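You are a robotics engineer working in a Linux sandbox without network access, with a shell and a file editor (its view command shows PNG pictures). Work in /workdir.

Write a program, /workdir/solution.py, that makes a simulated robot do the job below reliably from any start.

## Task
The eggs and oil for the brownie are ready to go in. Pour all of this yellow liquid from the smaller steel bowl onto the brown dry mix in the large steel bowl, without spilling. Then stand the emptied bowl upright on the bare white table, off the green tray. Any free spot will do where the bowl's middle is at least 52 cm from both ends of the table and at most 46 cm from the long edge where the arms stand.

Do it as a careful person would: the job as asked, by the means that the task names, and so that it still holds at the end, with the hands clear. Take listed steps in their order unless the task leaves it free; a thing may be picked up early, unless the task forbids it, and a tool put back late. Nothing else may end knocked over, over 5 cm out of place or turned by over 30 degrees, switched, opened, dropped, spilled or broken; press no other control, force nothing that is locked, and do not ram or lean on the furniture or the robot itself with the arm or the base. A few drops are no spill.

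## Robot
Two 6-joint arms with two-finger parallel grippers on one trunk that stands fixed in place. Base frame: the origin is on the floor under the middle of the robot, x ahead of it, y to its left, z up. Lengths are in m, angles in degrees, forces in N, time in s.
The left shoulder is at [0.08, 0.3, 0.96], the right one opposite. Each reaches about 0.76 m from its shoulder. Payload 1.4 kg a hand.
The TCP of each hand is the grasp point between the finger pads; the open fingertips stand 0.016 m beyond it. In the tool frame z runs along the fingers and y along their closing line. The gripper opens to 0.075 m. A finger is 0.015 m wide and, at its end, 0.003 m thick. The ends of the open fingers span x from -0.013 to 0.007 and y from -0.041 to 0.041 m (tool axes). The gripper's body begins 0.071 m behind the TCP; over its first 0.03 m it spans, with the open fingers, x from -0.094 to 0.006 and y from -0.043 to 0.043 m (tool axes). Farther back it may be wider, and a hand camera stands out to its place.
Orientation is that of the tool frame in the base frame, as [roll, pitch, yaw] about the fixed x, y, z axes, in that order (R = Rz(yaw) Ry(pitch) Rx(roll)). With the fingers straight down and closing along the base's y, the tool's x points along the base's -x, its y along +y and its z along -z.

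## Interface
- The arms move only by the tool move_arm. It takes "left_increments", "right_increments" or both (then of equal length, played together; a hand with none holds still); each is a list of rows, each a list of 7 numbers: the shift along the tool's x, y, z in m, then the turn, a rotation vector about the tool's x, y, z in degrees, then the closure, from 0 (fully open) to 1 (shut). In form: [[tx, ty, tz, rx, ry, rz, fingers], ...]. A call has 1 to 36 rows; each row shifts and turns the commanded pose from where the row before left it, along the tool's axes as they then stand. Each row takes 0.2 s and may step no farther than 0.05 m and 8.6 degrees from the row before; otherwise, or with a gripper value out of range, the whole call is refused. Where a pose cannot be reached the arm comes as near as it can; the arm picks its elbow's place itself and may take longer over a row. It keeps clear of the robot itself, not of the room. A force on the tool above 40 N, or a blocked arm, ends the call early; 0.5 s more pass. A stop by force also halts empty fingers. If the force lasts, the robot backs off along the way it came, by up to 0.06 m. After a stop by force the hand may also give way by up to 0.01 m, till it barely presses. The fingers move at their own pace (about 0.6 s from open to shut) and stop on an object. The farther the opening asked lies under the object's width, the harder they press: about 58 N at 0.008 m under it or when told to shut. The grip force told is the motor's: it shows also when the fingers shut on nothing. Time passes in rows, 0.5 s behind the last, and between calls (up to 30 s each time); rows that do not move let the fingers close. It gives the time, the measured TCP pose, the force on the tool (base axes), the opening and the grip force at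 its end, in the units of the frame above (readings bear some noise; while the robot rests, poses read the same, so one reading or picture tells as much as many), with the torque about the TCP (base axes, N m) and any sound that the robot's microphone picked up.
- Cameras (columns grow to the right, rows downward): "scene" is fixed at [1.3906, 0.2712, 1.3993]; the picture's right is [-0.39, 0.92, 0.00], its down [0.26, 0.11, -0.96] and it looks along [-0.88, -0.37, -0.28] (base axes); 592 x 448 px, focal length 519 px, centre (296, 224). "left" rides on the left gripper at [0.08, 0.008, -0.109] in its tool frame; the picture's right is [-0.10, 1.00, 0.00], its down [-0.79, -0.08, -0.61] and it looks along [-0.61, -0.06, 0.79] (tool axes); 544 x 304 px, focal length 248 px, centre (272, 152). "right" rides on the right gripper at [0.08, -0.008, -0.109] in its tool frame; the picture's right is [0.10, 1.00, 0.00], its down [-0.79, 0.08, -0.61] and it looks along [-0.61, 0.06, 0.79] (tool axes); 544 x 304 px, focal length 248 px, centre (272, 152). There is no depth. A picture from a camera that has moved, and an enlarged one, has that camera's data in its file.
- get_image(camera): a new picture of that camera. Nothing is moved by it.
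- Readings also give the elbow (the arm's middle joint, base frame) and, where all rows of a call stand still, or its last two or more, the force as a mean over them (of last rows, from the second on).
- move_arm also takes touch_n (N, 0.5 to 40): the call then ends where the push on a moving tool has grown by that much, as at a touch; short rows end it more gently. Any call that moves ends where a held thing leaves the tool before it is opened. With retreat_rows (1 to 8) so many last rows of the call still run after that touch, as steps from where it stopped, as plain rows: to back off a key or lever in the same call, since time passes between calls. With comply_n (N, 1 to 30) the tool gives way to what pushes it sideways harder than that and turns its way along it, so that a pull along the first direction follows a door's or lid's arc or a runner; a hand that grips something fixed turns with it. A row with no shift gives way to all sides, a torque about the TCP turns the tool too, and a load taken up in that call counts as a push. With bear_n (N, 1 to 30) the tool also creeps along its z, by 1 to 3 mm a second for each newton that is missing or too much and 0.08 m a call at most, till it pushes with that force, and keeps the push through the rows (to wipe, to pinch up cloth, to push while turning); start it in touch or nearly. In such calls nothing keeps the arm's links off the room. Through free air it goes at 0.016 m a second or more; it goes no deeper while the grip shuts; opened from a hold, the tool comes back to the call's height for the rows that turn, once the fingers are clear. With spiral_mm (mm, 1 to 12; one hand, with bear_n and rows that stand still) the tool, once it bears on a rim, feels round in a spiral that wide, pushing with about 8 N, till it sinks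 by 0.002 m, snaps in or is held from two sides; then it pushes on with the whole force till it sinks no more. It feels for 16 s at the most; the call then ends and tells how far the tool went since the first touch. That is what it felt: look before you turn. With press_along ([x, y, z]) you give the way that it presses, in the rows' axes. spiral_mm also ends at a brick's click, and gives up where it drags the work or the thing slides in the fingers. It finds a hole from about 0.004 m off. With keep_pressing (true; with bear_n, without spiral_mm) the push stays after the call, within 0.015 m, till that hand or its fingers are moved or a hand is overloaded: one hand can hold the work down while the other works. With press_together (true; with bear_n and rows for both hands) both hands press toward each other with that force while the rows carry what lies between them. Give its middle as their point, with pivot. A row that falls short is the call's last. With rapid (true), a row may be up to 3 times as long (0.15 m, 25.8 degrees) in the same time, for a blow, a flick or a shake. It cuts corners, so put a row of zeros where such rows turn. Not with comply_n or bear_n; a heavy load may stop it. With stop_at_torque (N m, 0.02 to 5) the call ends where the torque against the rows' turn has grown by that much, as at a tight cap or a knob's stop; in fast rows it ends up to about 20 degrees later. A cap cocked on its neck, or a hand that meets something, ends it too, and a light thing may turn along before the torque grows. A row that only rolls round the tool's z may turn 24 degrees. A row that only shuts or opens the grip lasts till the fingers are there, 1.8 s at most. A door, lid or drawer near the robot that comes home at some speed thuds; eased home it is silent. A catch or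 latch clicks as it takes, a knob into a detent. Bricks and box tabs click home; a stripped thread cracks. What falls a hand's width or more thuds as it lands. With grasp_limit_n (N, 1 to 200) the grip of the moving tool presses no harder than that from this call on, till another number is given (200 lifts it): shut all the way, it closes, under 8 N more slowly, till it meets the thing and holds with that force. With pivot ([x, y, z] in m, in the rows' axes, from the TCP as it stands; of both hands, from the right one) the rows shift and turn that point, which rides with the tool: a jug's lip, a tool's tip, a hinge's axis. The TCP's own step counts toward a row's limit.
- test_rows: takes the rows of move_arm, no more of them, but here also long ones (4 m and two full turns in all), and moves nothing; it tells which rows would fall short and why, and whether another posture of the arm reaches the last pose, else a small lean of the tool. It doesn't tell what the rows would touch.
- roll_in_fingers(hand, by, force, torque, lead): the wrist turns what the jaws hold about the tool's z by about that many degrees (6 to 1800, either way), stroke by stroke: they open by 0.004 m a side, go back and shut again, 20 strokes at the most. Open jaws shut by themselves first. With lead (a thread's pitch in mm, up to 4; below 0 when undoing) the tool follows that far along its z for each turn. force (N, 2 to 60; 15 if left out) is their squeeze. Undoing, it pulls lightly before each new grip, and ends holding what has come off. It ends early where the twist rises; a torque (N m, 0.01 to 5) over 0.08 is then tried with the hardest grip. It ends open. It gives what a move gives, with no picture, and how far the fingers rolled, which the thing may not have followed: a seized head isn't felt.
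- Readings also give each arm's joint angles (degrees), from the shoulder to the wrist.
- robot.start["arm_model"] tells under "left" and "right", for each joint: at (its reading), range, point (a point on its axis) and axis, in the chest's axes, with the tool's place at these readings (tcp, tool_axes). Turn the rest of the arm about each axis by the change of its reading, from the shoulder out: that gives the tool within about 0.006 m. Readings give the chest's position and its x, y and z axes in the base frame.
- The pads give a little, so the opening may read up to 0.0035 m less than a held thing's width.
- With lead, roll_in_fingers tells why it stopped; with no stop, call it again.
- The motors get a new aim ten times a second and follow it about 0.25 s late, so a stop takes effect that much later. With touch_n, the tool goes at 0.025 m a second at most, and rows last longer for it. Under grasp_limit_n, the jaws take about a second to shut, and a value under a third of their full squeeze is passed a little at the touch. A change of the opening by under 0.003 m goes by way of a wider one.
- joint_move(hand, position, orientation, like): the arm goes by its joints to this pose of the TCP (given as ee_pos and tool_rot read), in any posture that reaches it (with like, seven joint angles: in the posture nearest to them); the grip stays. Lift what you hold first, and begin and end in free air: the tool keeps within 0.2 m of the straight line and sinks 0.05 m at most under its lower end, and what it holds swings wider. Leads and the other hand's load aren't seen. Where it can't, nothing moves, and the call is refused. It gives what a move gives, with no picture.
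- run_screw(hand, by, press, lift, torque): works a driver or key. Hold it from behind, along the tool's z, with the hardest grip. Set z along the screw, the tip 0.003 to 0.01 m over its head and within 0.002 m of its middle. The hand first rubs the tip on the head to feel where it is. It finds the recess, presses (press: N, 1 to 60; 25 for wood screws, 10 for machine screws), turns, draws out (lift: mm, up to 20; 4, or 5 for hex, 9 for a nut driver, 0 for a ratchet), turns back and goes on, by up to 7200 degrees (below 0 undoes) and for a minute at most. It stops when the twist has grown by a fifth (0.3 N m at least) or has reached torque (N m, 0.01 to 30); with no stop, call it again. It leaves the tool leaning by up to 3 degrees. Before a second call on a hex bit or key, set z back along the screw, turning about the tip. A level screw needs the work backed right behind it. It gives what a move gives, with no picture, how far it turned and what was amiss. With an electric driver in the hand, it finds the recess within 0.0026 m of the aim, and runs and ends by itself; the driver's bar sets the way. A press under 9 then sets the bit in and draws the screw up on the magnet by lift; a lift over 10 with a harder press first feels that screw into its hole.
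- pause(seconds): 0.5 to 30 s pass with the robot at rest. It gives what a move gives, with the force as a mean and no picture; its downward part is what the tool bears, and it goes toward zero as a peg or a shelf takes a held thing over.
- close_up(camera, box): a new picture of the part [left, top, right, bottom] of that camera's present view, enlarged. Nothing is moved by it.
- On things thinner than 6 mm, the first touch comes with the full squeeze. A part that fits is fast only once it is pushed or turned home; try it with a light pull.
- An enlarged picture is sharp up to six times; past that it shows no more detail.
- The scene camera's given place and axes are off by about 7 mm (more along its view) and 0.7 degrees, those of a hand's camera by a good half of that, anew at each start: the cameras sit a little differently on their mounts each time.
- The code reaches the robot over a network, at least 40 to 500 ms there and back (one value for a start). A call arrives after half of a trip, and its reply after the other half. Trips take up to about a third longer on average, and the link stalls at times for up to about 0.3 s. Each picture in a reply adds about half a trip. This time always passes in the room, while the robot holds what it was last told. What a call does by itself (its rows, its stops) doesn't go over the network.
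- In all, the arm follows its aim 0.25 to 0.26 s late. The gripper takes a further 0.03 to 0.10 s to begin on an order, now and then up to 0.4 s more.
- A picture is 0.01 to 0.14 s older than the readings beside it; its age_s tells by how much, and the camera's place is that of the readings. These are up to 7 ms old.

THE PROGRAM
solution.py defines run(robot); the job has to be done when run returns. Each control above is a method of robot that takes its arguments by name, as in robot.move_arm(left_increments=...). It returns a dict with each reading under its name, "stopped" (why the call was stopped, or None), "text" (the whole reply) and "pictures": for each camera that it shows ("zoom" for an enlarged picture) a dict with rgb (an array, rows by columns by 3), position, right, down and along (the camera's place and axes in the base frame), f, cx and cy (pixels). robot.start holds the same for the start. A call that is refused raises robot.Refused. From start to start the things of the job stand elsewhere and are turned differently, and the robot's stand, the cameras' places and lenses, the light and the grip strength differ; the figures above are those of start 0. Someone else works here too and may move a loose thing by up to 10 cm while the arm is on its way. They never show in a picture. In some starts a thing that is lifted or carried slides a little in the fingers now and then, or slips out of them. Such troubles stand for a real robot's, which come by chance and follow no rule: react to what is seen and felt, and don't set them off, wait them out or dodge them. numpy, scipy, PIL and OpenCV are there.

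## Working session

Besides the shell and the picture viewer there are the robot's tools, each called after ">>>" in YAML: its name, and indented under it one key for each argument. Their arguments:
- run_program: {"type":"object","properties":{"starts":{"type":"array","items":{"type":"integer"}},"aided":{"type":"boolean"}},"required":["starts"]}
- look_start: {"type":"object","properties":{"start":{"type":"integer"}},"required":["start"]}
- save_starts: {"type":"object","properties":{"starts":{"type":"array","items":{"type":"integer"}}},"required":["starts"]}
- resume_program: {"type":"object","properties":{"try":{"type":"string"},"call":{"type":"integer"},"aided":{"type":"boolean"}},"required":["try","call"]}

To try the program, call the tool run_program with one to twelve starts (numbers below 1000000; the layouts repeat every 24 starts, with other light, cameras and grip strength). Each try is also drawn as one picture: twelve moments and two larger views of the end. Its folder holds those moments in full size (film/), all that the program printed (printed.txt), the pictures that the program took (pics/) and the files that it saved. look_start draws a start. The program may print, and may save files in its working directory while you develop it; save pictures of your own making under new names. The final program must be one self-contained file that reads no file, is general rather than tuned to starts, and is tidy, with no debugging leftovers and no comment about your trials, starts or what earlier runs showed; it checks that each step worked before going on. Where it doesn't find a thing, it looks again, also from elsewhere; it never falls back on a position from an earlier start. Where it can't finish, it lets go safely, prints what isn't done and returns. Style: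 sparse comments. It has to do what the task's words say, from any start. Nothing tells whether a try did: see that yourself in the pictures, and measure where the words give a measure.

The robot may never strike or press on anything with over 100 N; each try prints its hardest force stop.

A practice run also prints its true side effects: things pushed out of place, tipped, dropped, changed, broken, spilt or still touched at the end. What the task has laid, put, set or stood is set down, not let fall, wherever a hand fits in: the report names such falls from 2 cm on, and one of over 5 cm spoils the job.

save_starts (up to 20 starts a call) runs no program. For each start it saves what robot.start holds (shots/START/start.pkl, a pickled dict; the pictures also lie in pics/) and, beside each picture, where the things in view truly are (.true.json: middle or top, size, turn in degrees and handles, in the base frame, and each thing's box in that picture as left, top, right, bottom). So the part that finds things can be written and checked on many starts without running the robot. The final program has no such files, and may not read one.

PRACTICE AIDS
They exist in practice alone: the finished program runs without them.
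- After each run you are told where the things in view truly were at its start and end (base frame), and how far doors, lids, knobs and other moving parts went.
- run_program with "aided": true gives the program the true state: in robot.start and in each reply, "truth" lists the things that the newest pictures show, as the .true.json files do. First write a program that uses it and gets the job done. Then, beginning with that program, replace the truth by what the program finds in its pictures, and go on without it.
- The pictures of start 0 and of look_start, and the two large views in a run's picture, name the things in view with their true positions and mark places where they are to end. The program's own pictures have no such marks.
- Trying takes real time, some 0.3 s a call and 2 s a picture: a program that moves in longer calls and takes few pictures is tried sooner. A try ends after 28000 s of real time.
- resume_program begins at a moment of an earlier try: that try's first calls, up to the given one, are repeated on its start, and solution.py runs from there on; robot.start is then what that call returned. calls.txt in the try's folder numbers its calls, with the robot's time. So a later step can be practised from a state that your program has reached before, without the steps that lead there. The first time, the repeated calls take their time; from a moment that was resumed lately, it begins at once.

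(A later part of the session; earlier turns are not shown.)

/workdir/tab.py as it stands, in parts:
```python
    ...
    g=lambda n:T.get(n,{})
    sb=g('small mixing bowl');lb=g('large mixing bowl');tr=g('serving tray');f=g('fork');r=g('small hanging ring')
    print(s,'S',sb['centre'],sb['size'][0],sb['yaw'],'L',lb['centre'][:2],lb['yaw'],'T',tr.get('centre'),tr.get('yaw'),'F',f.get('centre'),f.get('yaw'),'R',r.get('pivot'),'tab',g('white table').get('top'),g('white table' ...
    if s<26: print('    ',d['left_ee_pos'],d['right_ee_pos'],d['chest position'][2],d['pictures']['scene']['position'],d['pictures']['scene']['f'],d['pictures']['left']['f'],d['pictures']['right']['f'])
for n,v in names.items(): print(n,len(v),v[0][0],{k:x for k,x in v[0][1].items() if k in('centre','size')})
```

View /tmp/a.png

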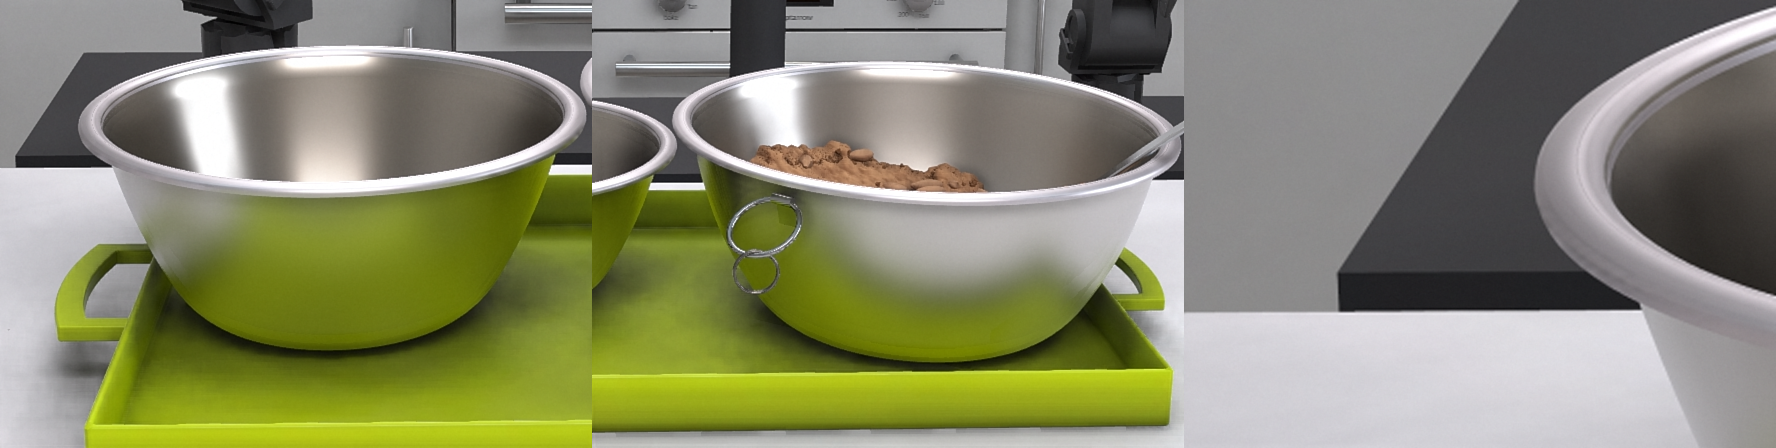

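View /workdir/runs/003_start16/film.png

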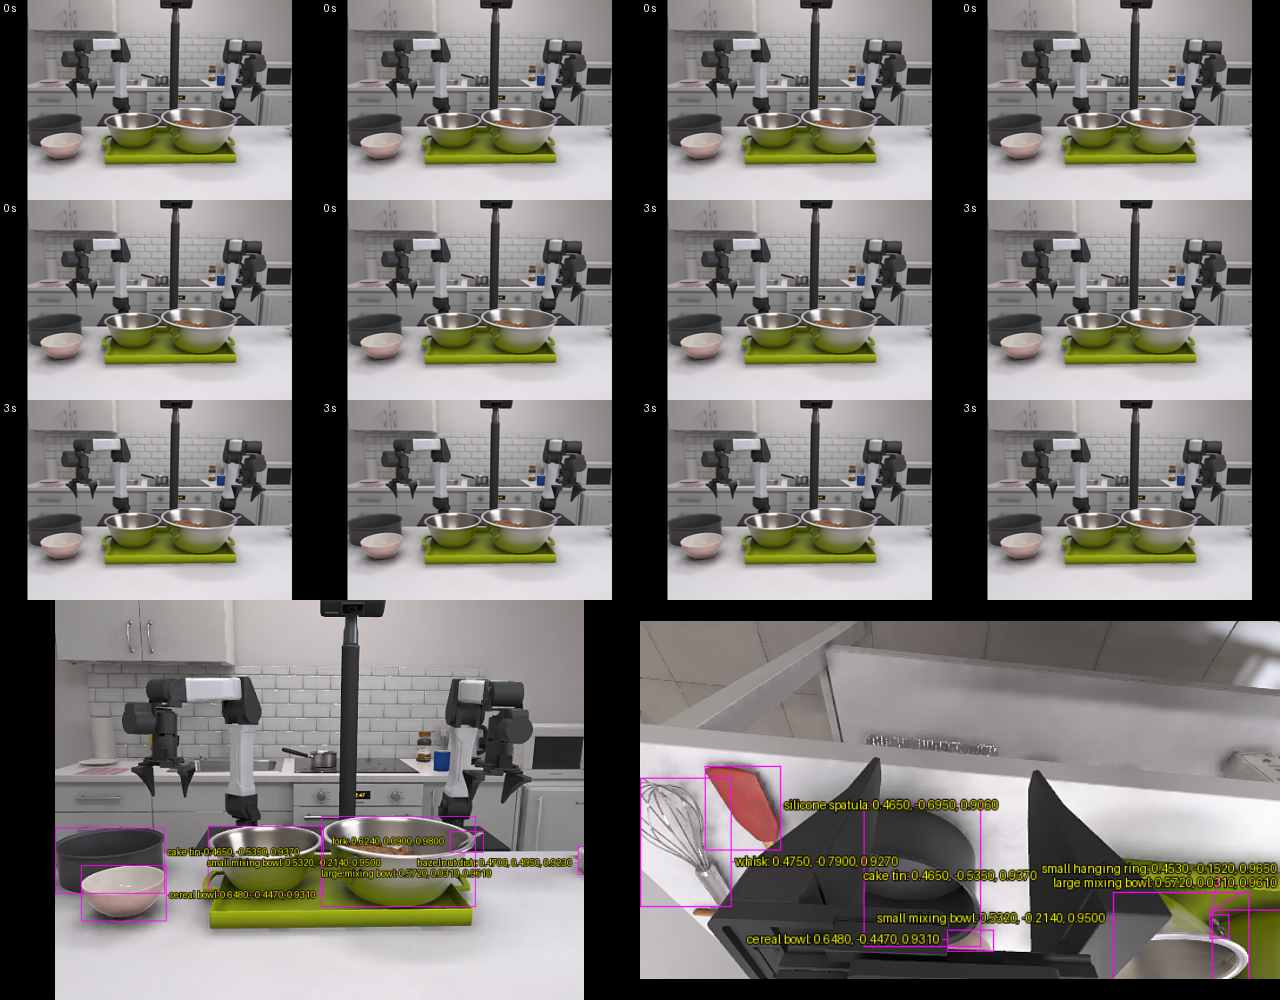

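```bash
mkdir -p /workdir/dev; cd /workdir/dev; cat > common.py <<'E'
import json,pickle,numpy as np,cv2
from PIL import Image
def load(s):
    d=pickle.load(open(f'/workdir/shots/{s}/start.pkl','rb'))
    T={}
    for c in ['left','right','scene']:
        for x in json.load(open(f'/workdir/shots/{s}/pics/000_{c}.true.json'))['things']: T[x['name']]=x
    return d,T
def loadpic(f):
    p={k:(np.array(v) if isinstance(v,list) else v) for k,v in json.load(open(f.replace('.png','.json'))).items()}
    p['rgb']=np.array(Image.open(f).convert('RGB'))
    return p
def proj(p,X):
    d=np.asarray(X,float)-p['position']
    z=d@p['along']
    return np.stack([p['cx']+p['f']*(d@p['right'])/z,p['cy']+p['f']*(d@p['down'])/z],-1),z
def table(T):
    c=T['cake tin']['centre']; return np.array([c[0]+0.105,c[1]+0.535])
def mont(ims,n,out):
    w=max(i.shape[1] for i in ims);h=max(i.shape[0] for i in ims)
    W=np.zeros((h*((len(ims)+n-1)//n),w*n,3),np.uint8)
    for k,i in enumerate(ims):
        if i.ndim==2: i=np.dstack([i]*3)
        W[(k//n)*h:(k//n)*h+i.shape[0],(k%n)*w:(k%n)*w+i.shape[1]]=i
    Image.fromarray(W).save(out)
E
cat > top.py <<'E'
from common import *
ims=[]
for s in [1,6,7,13,14,20]:
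    d,T=load(s);p=d['pictures']['scene'];t=table(T)
    res=0.0025
    ys=np.arange(-1.1,1.1,res);xs=np.arange(-0.4,0.7,res)
    Y,X=np.meshgrid(ys,xs)
    uv,z=proj(p,np.dstack([X+t[0],Y+t[1],0*X+0.9]))
    uv[z<0.05]=-10
    im=cv2.remap(p['rgb'],uv[...,0].astype('f4'),uv[...,1].astype('f4'),cv2.INTER_LINEAR)
    P=lambda x,y:(int((y+1.1)/res),int((x+0.4)/res))
    cv2.rectangle(im,P(-0.26,-0.9),P(0.54,0.9),(255,0,0),1)
    cv2.rectangle(im,P(-0.22,-0.4),P(0.22,0.4),(0,0,255),1)
    ims.append(im)
mont(ims,2,'/tmp/a.png')
for s in range(24):
    d,T=load(s);t=table(T);print(s,t.round(3),(np.array(T['small mixing bowl']['centre'][:2])+[0.037,0.133]-t).round(3),end=' | ')
E
python3 top.py
```

```text
0 [ 0.57 -0.05] [-0.033  0.022] | 1 [0.57 0.  ] [-0.001 -0.097] | 2 [0.62 0.  ] [-0.097  0.022] | 3 [ 0.62 -0.05] [-0.141  0.022] | 4 [ 0.57 -0.05] [-0.046  0.022] | 5 [ 0.57 -0.15] [-0.001  0.125] | 6 [ 0.57 -0.05] [-0.001 -0.077] | 7 [0.62 0.1 ] [-0.065  0.022] | 8 [ 0.57 -0.05] [-0.049  0.022] | 9 [ 0.57 -0.1 ] [0.064 0.022] | 10 [ 0.57 -0.05] [-0.146  0.022] | 11 [ 0.62 -0.05] [-0.001 -0.117] | 12 [ 0.62 -0.1 ] [-0.075  0.022] | 13 [ 0.62 -0.05] [-0.093  0.022] | 14 [ 0.57 -0.1 ] [0.065 0.022] | 15 [ 0.57 -0.05] [-0.001 -0.086] | 16 [0.57 0.  ] [-0.001 -0.081] | 17 [0.62 0.  ] [-0.001  0.102] | 18 [ 0.57 -0.05] [0.07  0.022] | 19 [ 0.57 -0.05] [-0.001 -0.035] | 20 [ 0.57 -0.05] [-0.069  0.022] | 21 [ 0.62 -0.05] [-0.001 -0.024] | 22 [ 0.57 -0.05] [-0.001 -0.115] | 23 [ 0.57 -0.15] [-0.001  0.053] | 
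```

View /tmp/a.png

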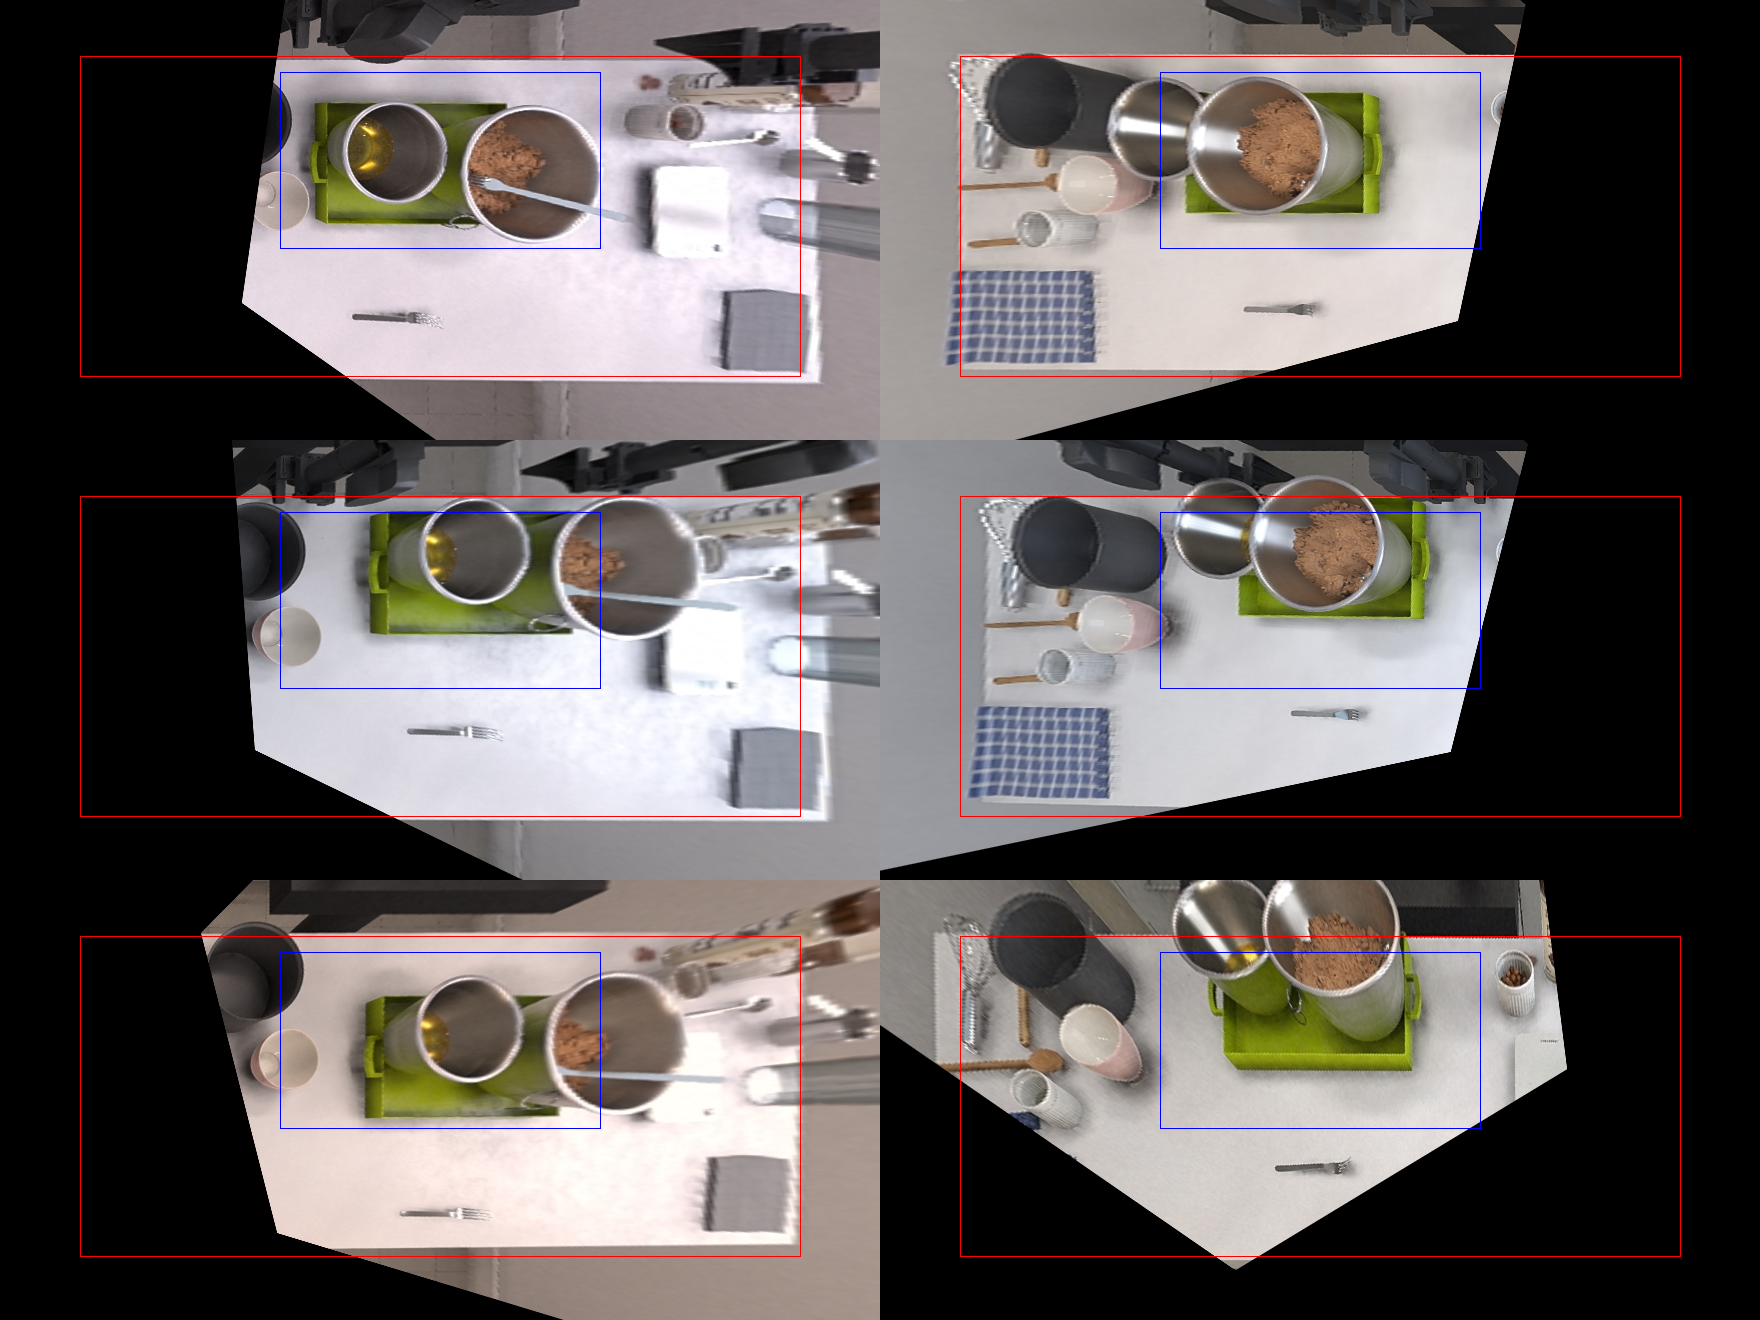

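```bash
cd /workdir/dev; cat > kin.py <<'E'
import numpy as np
from scipy.spatial.transform import Rotation as Rot
def rot(axis,deg):
    a=np.asarray(axis,float); return Rot.from_rotvec(a/np.linalg.norm(a)*np.radians(deg)).as_matrix()
def pose(R=np.eye(3),p=(0,0,0)):
    T=np.eye(4);T[:3,:3]=R;T[:3,3]=p;return T
class Kin:
    def __init__(s,start,side):
        m=start['arm_model'][side]; s.m=m
        s.chest=np.array(start['chest position'])
        idx=[0,1,3,4,5,6]
        s.at=np.array(m['at'])[idx]; s.range=np.array(m['range'])[idx]
        s.pt=np.array(m['point'])[idx]+s.chest; s.ax=np.array(m['axis'])[idx]
        s.T0=pose(np.array(m['tool_axes']).T,np.array(m['tcp'])+s.chest)
    def chain(s,q):
        T=np.eye(4);pts=[];axs=[]
        for i in range(6):
            pts.append(T[:3,:3]@s.pt[i]+T[:3,3]);axs.append(T[:3,:3]@s.ax[i])
            R=rot(s.ax[i],q[i]-s.at[i]); T=T@pose(R,s.pt[i]-R@s.pt[i])
        return T@s.T0,np.array(pts),np.array(axs)
if __name__=='__main__':
    from common import *
    np.set_printoptions(precision=4,suppress=True)
    for st in (0,3):
      d,T=load(st)
      for side in ('left','right'):
        k=Kin(d,side); r=k.chain([0,0,90,0,90,0]); print(side); print(r[0][:3]); print(np.c_[r[1],r[2]])
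        print(Rot.from_euler('xyz',d[side+'_tool_rot'],degrees=True).as_matrix()-k.T0[:3,:3])
E
python3 kin.py
cat > spots.py <<'E'
from common import *
def rect(X,Y,c,hx,hy): return np.hypot(np.maximum(abs(X-c[0])-hx,0),np.maximum(abs(Y-c[1])-hy,0))
from scipy import ndimage as ni
for s in range(24):
    d,T=load(s);t=table(T);S=np.array(T['small mixing bowl']['centre'][:2])-t;L=S+[.04,.245];Tr=S+[.037,.133]
    X,Y=np.meshgrid(np.arange(-.22,.22,.005),np.arange(-.4,.4,.005))
    c=np.minimum.reduce([rect(X,Y,Tr,.145,.222)-.078,rect(X,Y,Tr,.05,.2485)-.078,np.hypot(X-L[0],Y-L[1])-.25,
      np.hypot(X+.105,Y+.535)-.105-.097,np.hypot(X-.078,Y+.447)-.0675-.09,np.hypot(X+.1,Y-.495)-.045-.085,rect(X,Y,(.115,.575),.11,.085)-.07,
      .38-abs(Y),.2-X,X+.2])
    m=(c==ni.maximum_filter(c,25))&(c>0.01)
    lab,n=ni.label(ni.binary_dilation(m,iterations=3));o=[]
    for i in range(1,n+1):
        k=np.argwhere((lab==i)&m); dd=[np.hypot(X[a,b]+t[0]-.06,Y[a,b]+t[1]+.3) for a,b in k]; a,b=k[np.argmin(dd)]
        o.append('(%.2f,%.2f c%d r%.2f)'%(X[a,b]+t[0],Y[a,b]+t[1],c[a,b]*1000,min(dd)))
    print(s,Tr.round(2),*o)
E
python3 spots.py
```

```text
left
[[ 0.      0.0001  1.      0.5653]
 [-0.0001  1.     -0.      0.2999]
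 [-1.     -0.      0.0001  1.2399]]
[[ 0.06    0.2999  0.919   0.      0.     -1.    ]
 [ 0.08    0.2998  0.9599  0.      1.      0.    ]
 [ 0.08    0.2999  1.2239  0.      1.     -0.    ]
 [ 0.325   0.2999  1.2839  0.      1.     -0.    ]
 [ 0.399   0.2999  1.3234 -0.0001  0.      1.    ]
 [ 0.4343  0.2999  1.284  -1.      0.     -0.0001]]
[[ 0.      0.0005  0.0003]
 [ 0.0006 -0.     -0.0006]
 [-0.0003 -0.0005  0.    ]]
right
[[-0.0002  0.0001  1.      0.5653]
 [ 0.      1.     -0.     -0.3002]
 [-1.     -0.0001 -0.0002  1.2398]]
[[ 0.06   -0.3001  0.919   0.      0.      1.    ]
 [ 0.08   -0.3001  0.9599  0.0001  1.      0.    ]
 [ 0.08   -0.3001  1.2239  0.0001  1.     -0.    ]
 [ 0.325  -0.3001  1.2838  0.0001  1.     -0.    ]
 [ 0.399  -0.3001  1.3233 -0.0002  0.     -1.    ]
 [ 0.4343 -0.3001  1.2837  1.     -0.     -0.0002]]
[[-0.     -0.0007  0.0003]
 [-0.0008 -0.      0.0007]
 [-0.0003  0.0008  0.    ]]
left
[[ 0.0001 -0.      1.      0.5653]
 [-0.      1.      0.      0.2999]
 [-1.      0.      0.      1.24  ]]
[[ 0.06    0.2999  0.9191  0.      0.     -1.    ]
 [ 0.08    0.2999  0.96   -0.      1.      0.    ]
 [ 0.08    0.2999  1.224  -0.      1.      0.    ]
 [ 0.325   0.2999  1.284  -0.      1.      0.    ]
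 [ 0.399   0.2999  1.3235 -0.0001 -0.      1.    ]
 [ 0.4343  0.2999  1.284  -1.     -0.     -0.    ]]
[[-0.     -0.      0.0007]
 [ 0.      0.      0.    ]
 [-0.0006  0.     -0.    ]]
right
[[-0.0001  0.0001  1.      0.5653]
 [-0.0001  1.     -0.0001 -0.3002]
 [-1.     -0.0001 -0.0001  1.2399]]
[[ 0.06   -0.3001  0.9191  0.      0.      1.    ]
 [ 0.08   -0.3001  0.96    0.0001  1.      0.    ]
 [ 0.08   -0.3001  1.224   0.0001  1.     -0.    ]
 [ 0.325  -0.3001  1.2839  0.0001  1.      0.    ]
 [ 0.399  -0.3001  1.3235 -0.0001  0.     -1.    ]
 [ 0.4343 -0.3002  1.2839  1.     -0.0001 -0.0001]]
[[-0.      0.0005  0.0002]
 [ 0.0005  0.      0.0006]
 [-0.0002  0.0006  0.    ]]
0 [-0.03  0.02] (0.53,-0.37 c15 r0.47) (0.41,-0.36 c30 r0.35) (0.75,-0.33 c24 r0.69) (0.74,0.30 c34 r0.90) (0.39,0.31 c19 r0.69)
1 [-0.  -0.1] (0.44,0.30 c65 r0.71) (0.70,0.31 c69 r0.88) (0.54,0.32 c56 r0.78)
2 [-0.1   0.02] (0.44,-0.32 c20 r0.38) (0.58,-0.32 c15 r0.52) (0.78,-0.26 c44 r0.72) (0.79,-0.15 c34 r0.74) (0.77,0.33 c49 r0.95)
3 [-0.14  0.02] (0.44,-0.37 c20 r0.39) (0.58,-0.36 c21 r0.52) (0.76,-0.28 c59 r0.70) (0.76,-0.19 c58 r0.71) (0.76,0.26 c64 r0.89)
4 [-0.05  0.02] (0.53,-0.37 c15 r0.47) (0.41,-0.36 c30 r0.35) (0.74,-0.33 c28 r0.68) (0.73,0.29 c35 r0.89) (0.39,0.31 c15 r0.69)
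5 [-0.    0.13] (0.45,-0.41 c73 r0.40) (0.71,-0.38 c59 r0.65)
6 [-0.   -0.08] (0.43,0.26 c59 r0.67) (0.71,0.27 c59 r0.86) (0.54,0.28 c47 r0.75)
7 [-0.06  0.02] (0.58,-0.22 c15 r0.52) (0.45,-0.21 c26 r0.40) (0.79,-0.17 c34 r0.74) (0.80,-0.06 c19 r0.78) (0.78,0.44 c39 r1.03) (0.44,0.47 c11 r0.85)
8 [-0.05  0.02] (0.53,-0.37 c15 r0.47) (0.40,-0.36 c30 r0.35) (0.74,-0.33 c29 r0.68) (0.76,-0.19 c11 r0.70) (0.73,0.29 c37 r0.89) (0.39,0.31 c15 r0.69)
9 [0.06 0.02] (0.52,-0.41 c28 r0.47) (0.75,-0.40 c19 r0.70) (0.42,-0.39 c42 r0.37) (0.39,-0.26 c20 r0.33) (0.41,0.24 c40 r0.64)
10 [-0.15  0.02] (0.39,-0.37 c20 r0.34) (0.53,-0.36 c22 r0.47) (0.71,-0.28 c62 r0.65) (0.71,-0.21 c59 r0.66) (0.70,0.26 c68 r0.85)
11 [-0.   -0.12] (0.50,0.25 c71 r0.70) (0.74,0.25 c77 r0.87) (0.59,0.26 c66 r0.77)
12 [-0.07  0.02] (0.58,-0.42 c15 r0.53) (0.45,-0.42 c24 r0.40) (0.78,-0.37 c36 r0.72) (0.80,-0.26 c24 r0.74) (0.78,0.24 c44 r0.89)
13 [-0.09  0.02] (0.58,-0.37 c15 r0.52) (0.45,-0.37 c20 r0.39) (0.78,-0.31 c41 r0.72) (0.79,-0.22 c34 r0.73) (0.77,0.28 c49 r0.92)
14 [0.06 0.02] (0.52,-0.41 c28 r0.47) (0.75,-0.40 c19 r0.70) (0.42,-0.39 c43 r0.37) (0.39,-0.26 c20 r0.33) (0.41,0.24 c40 r0.64)
15 [-0.   -0.09] (0.44,0.26 c60 r0.67) (0.70,0.27 c64 r0.85) (0.54,0.28 c51 r0.75)
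16 [-0.   -0.08] (0.43,0.31 c59 r0.71) (0.71,0.32 c63 r0.89) (0.55,0.33 c49 r0.80)
17 [-0.   0.1] (0.49,-0.26 c65 r0.43) (0.77,-0.25 c50 r0.71)
18 [0.07 0.02] (0.52,-0.36 c29 r0.46) (0.75,-0.35 c17 r0.69) (0.42,-0.34 c43 r0.36) (0.40,-0.19 c21 r0.35) (0.41,0.28 c40 r0.68)
19 [-0.   -0.04] (0.38,-0.38 c10 r0.33) (0.42,0.28 c43 r0.68) (0.73,0.28 c44 r0.88)
20 [-0.07  0.02] (0.53,-0.37 c15 r0.47) (0.40,-0.36 c25 r0.34) (0.74,-0.32 c34 r0.68) (0.75,-0.19 c21 r0.69) (0.73,0.29 c42 r0.89) (0.38,0.32 c10 r0.69)
21 [-0.   -0.02] (0.44,-0.38 c14 r0.38) (0.46,0.28 c40 r0.70) (0.78,0.29 c40 r0.92)
22 [-0.   -0.12] (0.45,0.25 c71 r0.67) (0.69,0.25 c75 r0.84)
23 [-0.    0.05] (0.42,-0.44 c43 r0.38) (0.74,-0.43 c30 r0.69) (0.39,0.21 c15 r0.60) (0.76,0.21 c14 r0.86)
```

```bash
cd /workdir/dev; cat >> kin.py <<'E'
R0=np.array([[0,0,1.],[0,1,0],[-1,0,0]])
def ik(T,by=-0.3):
    R=T[...,:3,:3];W=T[...,:3,3]-0.044*R[...,0]-0.1663*R[...,2]-[0.06,by,0.96]
    a=np.arctan2(W[...,1],W[...,0]);c,s=np.cos(a)[...,None],np.sin(a)[...,None]
    N=R@R0.T; M0=c*N[...,0,:]+s*N[...,1,:];M1=-s*N[...,0,:]+c*N[...,1,:];M2=N[...,2,:]
    w=np.arcsin(np.clip(M1[...,0],-1,1));p=np.arctan2(-M2[...,0],M0[...,0]);r=np.arctan2(-M1[...,2],M1[...,1])
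    u=np.hypot(W[...,0],W[...,1])-0.02-0.074*np.cos(p);v=W[...,2]+0.074*np.sin(p)
    D=np.hypot(u,v);l1,l2=0.264,np.hypot(.245,.06)
    e=np.arctan2(v,u);A=np.arccos(np.clip((l1*l1+D*D-l2*l2)/(2*l1*D),-1,1));B=np.arccos(np.clip((l2*l2+D*D-l1*l1)/(2*l2*D),-1,1))
    q2=np.pi/2-(e+A);fp=-(e-B)+np.arctan2(.06,.245);q3=fp-q2+np.pi/2;q4=p-fp
    q=np.degrees(np.stack([a,q2,q3,q4,w,r],-1))
    lo=np.array([-148,-88,2,-88,-88,-118]);hi=np.array([148,118,175,88,88,118])
    m=np.minimum(np.minimum(q-lo,hi-q).min(-1),(l1+l2-D)*500)
    return q,m
E
cat > search.py <<'E'
from common import *
from kin import *
def grasp(lam,tau,flip,depth=0.025):
    l=np.radians(lam);z=np.array([-np.sin(l),0,-np.cos(l)]);y=flip*np.array([np.cos(l),0,-np.sin(l)])
    z=z*np.cos(np.radians(tau))+np.array([0,1,0])*np.sin(np.radians(tau))
    return pose(np.c_[np.cross(y,z),y,z],np.array([0.105,0,0])+depth*z)
def pourpose(L,psi,delta,th,h=0.04,back=0.03):
    Rz=rot([0,0,1],psi)
    lip=np.array([L[0],L[1],1.019+h+np.interp(th,[0,55],[.08,0])])-back*Rz[:,0]
    return pose(Rz@rot([0,1,0],th),lip)@pose(np.eye(3),[-.1095,0,0])@pose(rot([0,0,1],-delta))
if __name__=='__main__':
  Ls=[];Ss=[]
  for s in range(24):
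    d,T=load(s);Ls.append(T['large mixing bowl']['centre'][:2]);Ss.append(T['small mixing bowl']['centre'][:2])
  Ls=np.array(Ls);Ss=np.array(Ss)
  psis=np.arange(-180,180,10);ths=[0,30,55,70,85,100,112]
  for by in(-.3,.3):
   for flip in(1,-1):
    for tau in(-45,-25,0,25,45):
      G=grasp(33,tau,flip)
      P=np.array([pose(rot([0,0,1],f),[0,0,.996])@G for f in psis]);P=np.repeat(P[None],27,0);P[:,:,:2,3]+=np.r_[Ss,[[.44,.3],[.40,-.36],[.75,-.3]]][:,None]
      q,m=ik(P,by);o='%+.1f f%+d t%+3d pick %3d place %s |'%(by,flip,tau,m[:24].max(1).min(),m[24:].max(1).round())
      for delta in(-60,-90,-120,-150,180,150,120,90,60):
        P=np.array([[pourpose([0,0],ps,delta,th)@G for th in ths] for ps in psis]);P=np.repeat(P[None],24,0);P[...,:2,3]+=Ls[:,None,None]
        q,m=ik(P,by);m=m.min(2);o+=' %d:%3d@%d'%(delta,m.max(1).min(),psis[m[0].argmax()])
      print(o)
E
python3 search.py
```

```text
-0.3 f+1 t-45 pick  49 place [15. 49. 24.] | -60:-39@110 -90:-79@120 -120:-136@120 -150:-186@-50 180:-123@-40 150:-67@-40 120:-40@-50 90:-56@-90 60:-85@-110
-0.3 f+1 t-25 pick  52 place [ 3. 49. 12.] | -60:-55@120 -90:-65@120 -120:-107@120 -150:-161@120 180:-165@-50 150:-104@-40 120:-61@-40 90:-54@-60 60:-81@-80
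-0.3 f+1 t +0 pick  41 place [ 2. 41. 11.] | -60:-79@120 -90:-52@110 -120:-72@120 -150:-118@130 180:-178@130 150:-168@-50 120:-96@-50 90:-57@-40 60:-58@-60
-0.3 f+1 t+25 pick  37 place [12. 40. 14.] | -60:-87@-160 -90:-57@110 -120:-45@110 -150:-64@110 180:-123@130 150:-188@130 120:-149@-50 90:-74@-50 60:-39@-50
-0.3 f+1 t+45 pick  34 place [12. 35. 16.] | -60:-87@-150 -90:-57@120 -120:-59@100 -150:-54@90 180:-85@120 150:-149@120 120:-170@-50 90:-100@-50 60:-35@-50
-0.3 f-1 t-45 pick  34 place [10. 35. 16.] | -60:-39@120 -90:-96@120 -120:-162@130 -150:-153@-50 180:-82@-40 150:-55@-50 120:-59@-20 90:-56@-40 60:-88@-130
-0.3 f-1 t-25 pick  40 place [10. 40. 14.] | -60:-37@120 -90:-79@120 -120:-138@130 -150:-193@-50 180:-124@-50 150:-62@-30 120:-47@-30 90:-57@-40 60:-87@-120
-0.3 f-1 t +0 pick  43 place [ 2. 41. 11.] | -60:-57@140 -90:-55@120 -120:-102@120 -150:-159@130 180:-182@-50 150:-129@-50 120:-65@-40 90:-55@-40 60:-79@-40
-0.3 f-1 t+25 pick  50 place [ 3. 49. 12.] | -60:-80@160 -90:-52@140 -120:-58@120 -150:-107@120 180:-166@130 150:-170@-50 120:-117@-50 90:-58@-40 60:-56@-30
-0.3 f-1 t+45 pick  51 place [14. 49. 24.] | -60:-86@-170 -90:-55@160 -120:-35@130 -150:-63@110 180:-128@120 150:-186@120 120:-140@-50 90:-75@-50 60:-40@-30
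+0.3 f+1 t-45 pick -25 place [ 51.  -0. -81.] | -60:-12@50 -90:-38@60 -120:-100@60 -150:-147@-110 180:-89@-110 150:-25@-100 120:  1@-130 90:-50@-160 60:-44@150
+0.3 f+1 t-25 pick -35 place [ 55. -12. -92.] | -60:-48@60 -90:-39@60 -120:-78@70 -150:-128@60 180:-128@-110 150:-70@-110 120:-21@-110 90:-18@-140 60:-46@-180
+0.3 f+1 t +0 pick -36 place [ 45. -12. -93.] | -60:-41@130 -90:-46@60 -120:-55@60 -150:-92@70 180:-143@60 150:-124@-110 120:-66@-110 90:-18@-120 60:-19@-140
+0.3 f+1 t+25 pick -25 place [ 45.  -0. -82.] | -60:-49@150 -90:-49@60 -120:-48@50 -150:-58@90 180:-91@60 150:-154@60 120:-101@-110 90:-42@-110 60:  1@-120
+0.3 f+1 t+45 pick -13 place [ 36.   1. -71.] | -60:-47@160 -90:-46@140 -120:-59@40 -150:-53@30 180:-56@80 150:-116@60 120:-122@-110 90:-59@-110 60:  0@-120
+0.3 f-1 t-45 pick -12 place [ 36.   5. -71.] | -60:  3@70 -90:-63@60 -120:-130@60 -150:-112@-110 180:-58@-130 150:-55@-110 120:-59@-90 90:-45@170 60:-46@160
+0.3 f-1 t-25 pick -24 place [ 45.  -1. -82.] | -60: -1@70 -90:-37@60 -120:-111@60 -150:-148@-110 180:-87@-120 150:-58@-140 120:-46@-100 90:-49@-110 60:-51@160
+0.3 f-1 t +0 pick -36 place [ 45. -13. -93.] | -60:-20@100 -90:-20@70 -120:-59@60 -150:-130@60 180:-136@-110 150:-83@-120 120:-60@-110 90:-48@-110 60:-42@-180
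+0.3 f-1 t+25 pick -35 place [ 55. -11. -92.] | -60:-46@130 -90:-17@90 -120:-24@70 -150:-67@60 180:-131@60 150:-122@-110 120:-72@-120 90:-39@-110 60:-48@-110
+0.3 f-1 t+45 pick -24 place [ 51.  -1. -82.] | -60:-44@170 -90:-50@110 -120:  1@80 -150:-28@50 180:-85@60 150:-147@60 120:-99@-110 90:-45@-110 60:-17@-100
```

```bash
cd /workdir/dev; cat > search2.py <<'E'
from search import *
import sys
lam=float(sys.argv[1]);thm=float(sys.argv[2])
Ls=[];Ss=[]
lay=[10,3,22,11,0,2,9,18,7,17]
for s in lay:
    d,T=load(s);Ls.append(T['large mixing bowl']['centre'][:2]);Ss.append(T['small mixing bowl']['centre'][:2])
Ls=np.array(Ls);Ss=np.array(Ss)
psis=np.arange(-180,180,10);ths=[45,60,75,thm]
offs=np.array([[0,0]]+[[.03*np.cos(a),.03*np.sin(a)] for a in np.arange(8)*np.pi/4])
print(' '*34,np.array(lay))
for by in(-.3,.3):
  res=[]
  for flip in(1,-1):
    for tau in(-60,-45,-25,0,25,45,60):
      G=grasp(lam,tau,flip)
      P=np.array([pose(rot([0,0,1],f),[0,0,1.03])@G for f in psis]);P=np.repeat(P[None],len(lay),0);P[:,:,:2,3]+=Ss[:,None]
      q,m=ik(P,by);pk=m.max(1)
      for delta in(-60,-90,-120,-150,180,150,120,90,60):
        P=np.array([[pourpose([0,0],ps,delta,th,0.03,0.02)@G for th in ths] for ps in psis]);P=np.tile(P[None,None],(len(lay),9,1,1,1,1));P[...,:2,3]+=Ls[:,None,None,None]+offs[None,:,None,None]
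        q,m=ik(P,by);m=m.min(3).max(1);v=np.minimum(m.max(1),pk)
        res.append((np.minimum(v,15).mean(),'%+.1f f%+d t%+3d d%+4d psi%+4d     '%(by,flip,tau,delta,psis[m[4].argmax()])+' '.join('%3d'%x for x in v)))
  for r in sorted(res)[::-1][:14]: print(r[1])
E
python3 search2.py 35 95
```

```text
                                   [10  3 22 11  0  2  9 18  7 17]
-0.3 f+1 t +0 d +60 psi -90      18  21  21  22  22  21  21  18   6  -7
-0.3 f-1 t +0 d -60 psi+170      19  21  21  22  22  22  20  18   6  -7
-0.3 f-1 t+60 d-120 psi+160       6   8   8  12  12  15  17  18  18   9
-0.3 f-1 t+25 d -90 psi+160      15  17  17  17  18  17  17  14   4  -7
-0.3 f+1 t-45 d+120 psi -70      29  28  28  28  27  27  24  17   4  -7
-0.3 f+1 t-25 d +90 psi -90      15  17  17  17  17  18  17  14   5  -8
-0.3 f-1 t+45 d-120 psi+150      29  28  28  28  27  27  23  17   4  -8
-0.3 f+1 t-60 d+120 psi -80       6   8   8  12  12  15  17  18  19   7
-0.3 f-1 t-25 d -60 psi+140      38  42  45  39  38  32  22  10  -3 -15
-0.3 f+1 t+25 d +60 psi -60      41  42  46  37  40  32  22   9  -2 -16
-0.3 f+1 t+45 d +60 psi -50      36  36  38  35  35  31  17   7  -7 -18
-0.3 f-1 t-45 d -60 psi+120      36  36  38  35  34  28  17   4  -5 -21
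-0.3 f-1 t+60 d +60 psi -30      27  26  24  19  17  16   8   1  -5 -18
-0.3 f+1 t-60 d -60 psi+110      27  26  23  16  21  14   7   0  -4 -18
+0.3 f+1 t-60 d+150 psi-120      58  57  -2 -18  50  55   7  20  55  43
+0.3 f+1 t-60 d -60 psi +50      30  28  -2 -18  27  28   7  18  28  26
+0.3 f-1 t+60 d-150 psi +70      59  58  -2 -17  51  55   7  20  55  42
+0.3 f-1 t+60 d +60 psi -90      30  28  -2 -17  25  29   7  17  29  25
+0.3 f-1 t-60 d -60 psi +60      26  25  -5 -11  26  24   2   6  26  21
+0.3 f+1 t+60 d +60 psi-110      27  25  -1 -12  21  27  -1   7  27  27
+0.3 f-1 t-45 d -60 psi +70      37  32  -3 -16  25  37   1   7  37  30
+0.3 f+1 t+45 d +60 psi-120      37  31  -3 -16  21  33   0   8  36  27
+0.3 f+1 t-45 d+120 psi-150      34  33 -13 -28  29  31  -3   9  30  29
+0.3 f+1 t-45 d -60 psi +50      20  20 -13 -28  20  20  -3   9  21  21
+0.3 f-1 t+45 d-120 psi+100      33  32 -13 -28  29  31  -4   9  30  28
+0.3 f-1 t+45 d +60 psi-100      21  21 -13 -28  21  21  -4   9  21  21
+0.3 f+1 t+25 d +60 psi-130      37  35 -12 -28  27  35  -3   6  37  30
+0.3 f-1 t-25 d -60 psi +80      38  34 -13 -28  23  32  -3   6  40  30
```

```bash
cd /workdir/dev; cat > exp_lib.py <<'E'
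import numpy as np, time, pickle
from scipy.spatial.transform import Rotation as Rot
np.set_printoptions(precision=4,suppress=True,linewidth=200)
def rot(axis,deg):
    a=np.asarray(axis,float); return Rot.from_rotvec(a/np.linalg.norm(a)*np.radians(deg)).as_matrix()
def pose(R=np.eye(3),p=(0,0,0)):
    T=np.eye(4);T[:3,:3]=R;T[:3,3]=p;return T
inv=np.linalg.inv
X,Y,Z=np.eye(3)
R0=np.array([[0,0,1.],[0,1,0],[-1,0,0]])
def ik(T,by=-0.3):
    R=T[...,:3,:3];W=T[...,:3,3]-0.044*R[...,0]-0.1663*R[...,2]-[0.06,by,0.96]
    a=np.arctan2(W[...,1],W[...,0]);c,s=np.cos(a)[...,None],np.sin(a)[...,None]
    N=R@R0.T; M0=c*N[...,0,:]+s*N[...,1,:];M1=-s*N[...,0,:]+c*N[...,1,:];M2=N[...,2,:]
    w=np.arcsin(np.clip(M1[...,0],-1,1));p=np.arctan2(-M2[...,0],M0[...,0]);r=np.arctan2(-M1[...,2],M1[...,1])
    u=np.hypot(W[...,0],W[...,1])-0.02-0.074*np.cos(p);v=W[...,2]+0.074*np.sin(p)
    D=np.hypot(u,v);l1,l2=0.264,np.hypot(.245,.06)
    e=np.arctan2(v,u);A=np.arccos(np.clip((l1*l1+D*D-l2*l2)/(2*l1*D),-1,1));B=np.arccos(np.clip((l2*l2+D*D-l1*l1)/(2*l2*D),-1,1))
    q2=np.pi/2-(e+A);fp=-(e-B)+np.arctan2(.06,.245);q3=fp-q2+np.pi/2;q4=p-fp
    q=np.degrees(np.stack([a,q2,q3,q4,w,r],-1))
    lo=np.array([-148,-88,2,-88,-88,-118]);hi=np.array([148,118,175,88,88,118])
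    m=np.minimum(np.minimum(q-lo,hi-q).min(-1),(l1+l2-D)*500)
    return q,m
def fk(q,by):
    return pose(rot(Z,q[0]),[.06,by,.96])@pose(rot(Y,q[1]),[.02,0,0])@pose(rot(Y,q[2]-90),[0,0,.264])@pose(rot(Y,q[3]),[.245,0,.06])@pose(rot(Z,q[4]),[.074,0,0])@pose(rot(X,q[5]))@pose(R0,[.1663,0,-.044])
def proj(p,P):
    d=np.asarray(P)-p['position']
    return np.array([p['cx']+p['f']*(d@p['right'])/(d@p['along']),p['cy']+p['f']*(d@p['down'])/(d@p['along'])])
def diff(A,B):
    D=inv(A)@B; return np.r_[D[:3,3],Rot.from_matrix(D[:3,:3]).as_rotvec(degrees=True)]
class Arm:
    def __init__(s,robot,side):
        s.r=robot;s.side=side;s.by=.3 if side=='left' else -.3;s.last=robot.start;s.cmd=s.meas();s.grip=0
    def meas(s): return pose(Rot.from_euler('xyz',s.last[s.side+'_tool_rot'],degrees=True).as_matrix(),s.last[s.side+'_ee_pos'])
    def play(s,Ts,tag='',**kw):
        for i in range(0,len(Ts),36):
            rows=[]
            for T in Ts[i:i+36]: rows.append(diff(s.cmd,T).tolist()+[s.grip]);s.cmd=T
            s.last=s.r.move_arm(**{s.side+'_increments':rows},**kw)
            ex=[l for l in s.last['text'].split('\n') if not l.startswith(('left_','right_','chest','clock'))]
            M=s.meas();L=s.last
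            print(tag,'t',L['clock'],'err',((M[:3,3]-s.cmd[:3,3])*1000).round(1),Rot.from_matrix(M[:3,:3]@s.cmd[:3,:3].T).as_rotvec(degrees=True).round(1),'F',L[s.side+'_force'],L[s.side+'_moment'],'w',L[s.side+'_width'],L[s.side+'_finger_force'],L['stopped'],ex,list(L['pictures']))
    def joint(s,T,tag='',v=6):
        a=ik(s.cmd,s.by)[0];b=ik(T,s.by)[0] if T.ndim==2 else T;n=max(2,int(abs(b-a).max()/v*1.5)+1)
        while True:
            Ts=[fk(a+(b-a)*(1-np.cos(np.pi*k/n))/2,s.by) for k in range(n+1)]
            D=np.array([diff(A,B) for A,B in zip(Ts,Ts[1:])])
            if np.linalg.norm(D[:,:3],axis=1).max()<v*.006 and np.linalg.norm(D[:,3:],axis=1).max()<v*1.2: break
            n+=2
        s.play(Ts[1:],tag)
    def line(s,T,n,tag='',**kw):
        A=s.cmd;d=diff(A,T)
        s.play([A@pose(Rot.from_rotvec(d[3:]*u,degrees=True).as_matrix(),d[:3]*u) for u in (1-np.cos(np.pi*np.arange(1,n+1)/n))/2],tag,**kw)
def grasp(lam,tau,flip,depth=0.025):
    l=np.radians(lam);z0=np.array([-np.sin(l),0,-np.cos(l)]);y=flip*np.array([np.cos(l),0,-np.sin(l)])
    z=z0*np.cos(np.radians(tau))+Y*np.sin(np.radians(tau))
    return pose(np.c_[np.cross(y,z),y,z],np.array([0.105,0,-0.002])+depth*z0),z0
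def pourpose(L,psi,delta,th,h=0.04,back=0.03):
    Rz=rot(Z,psi)
    lip=np.array([L[0],L[1],1.019+h+np.interp(th,[0,55],[.08,0])])-back*Rz[:,0]
    return pose(Rz@rot(Y,th),lip)@pose(np.eye(3),[-.1095,0,0])@pose(rot(Z,-delta))
def truth(r): return {x['name']:x for x in r['truth']}
def zoom(robot,P,w):
    c=proj(robot.start['pictures']['scene'],P)
    return robot.close_up(camera='scene',box=[max(0,c[0]-w),max(0,c[1]-w*.757),min(592,c[0]+w),min(448,c[1]+w*.757)])
def lookpose(arm,cam,target):
    sg=1 if arm.side=='left' else -1
    al=np.array([-.61,-.06*sg,.79]);ri=np.array([-.1*sg,1,0]);al/=np.linalg.norm(al);ri-=al*(ri@al);ri/=np.linalg.norm(ri)
    C=pose(np.c_[ri,np.cross(al,ri),al],[.08,.008*sg,-.109])
    a=np.array(target)-cam;a/=np.linalg.norm(a);r=np.cross(a,Z);r/=np.linalg.norm(r)
    Ts=np.array([pose(rot(a,k)@np.c_[r,np.cross(a,r),a],cam)@inv(C) for k in range(0,360,10)])
    q,m=ik(Ts,arm.by);print('look',q[m.argmax()],m.max());return Ts[m.argmax()]
E
cat > exp1.py <<'E'
def run(robot):
    T=truth(robot.start);S=np.array(T['small mixing bowl']['centre']);L=np.array(T['large mixing bowl']['centre'])
    a=Arm(robot,'right');b=Arm(robot,'left')
    def tb(tag):
        t=truth(a.last).get('small mixing bowl');B=a.meas()@inv(G)
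        print('   ',tag,t and (t['centre'],t['yaw'],t['tilt']),'exp',(B@[0,0,-.046,1])[:3],np.degrees(np.arccos(B[2,2])).round(1))
    b.joint(lookpose(b,np.array([L[0]-.17,L[1]+.2,1.27]),[L[0],L[1],1.03]),'left')
    G,z0=grasp(36,48,-1,0.022)
    az=np.degrees(np.arctan2(S[1]+.3,S[0]-.06))
    B=pose(rot(Z,az-130),[S[0],S[1],.996]);print(ik(B@G))
    pre=B@pose(p=-z0*.08)@G
    a.joint(pose(p=[0,0,.06])@pre,'hi');robot.get_image(camera='right')
    a.line(pre,5,'pre');robot.get_image(camera='right');zoom(robot,pre[:3,3],70)
    a.line(B@G,8,'down');robot.get_image(camera='right');zoom(robot,a.cmd[:3,3],60);tb('')
    a.grip=1;a.play([a.cmd]*6,'close');tb('');robot.get_image(camera='right');zoom(robot,a.cmd[:3,3],60)
    a.line(pose(p=[0,-.01,.03])@a.cmd,6,'lift');tb('')
    a.line(pose(p=[0,0,.12])@a.cmd,10,'lift');tb('');robot.get_image(camera='right');zoom(robot,a.cmd[:3,3],100)
    psi=150
    print(ik(np.array([pourpose(L,psi,-120,th)@G for th in(0,30,60,100)])))
    a.line(pourpose(L,psi,-120,0)@G,20,'over');tb('')
    th0=0
    for th in (40,50,60,70,80,90,100):
        a.play([pourpose(L,psi,-120,t)@G for t in np.linspace(th0,th,11)[1:]],'tilt %d'%th);th0=th;tb('')
        robot.get_image(camera='left');zoom(robot,L+[0,0,.1],110)
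    robot.pause(seconds=4);robot.get_image(camera='left');robot.get_image(camera='right')
    a.play([pourpose(L,psi,-120,t)@G for t in np.linspace(th0,0,25)[1:]],'back');tb('')
    B2=pose(rot(Z,-170),[.41,-.36,.992])
    a.line(pose(p=[0,0,.15])@B2@G,25,'carry');tb('')
    a.line(pose(p=[0,0,.02])@B2@G,10,'low');tb('');robot.get_image(camera='right')
    for k in range(5):
        a.line(pose(p=[0,0,-.006])@a.cmd,3,'low');tb('')
    a.grip=.3;a.play([a.cmd]*5,'open');tb('')
    a.line(B2@pose(p=-z0*.08)@G,8,'out');tb('')
E
cat exp_lib.py exp1.py > ../solution.py
```

```text
(no output)
```

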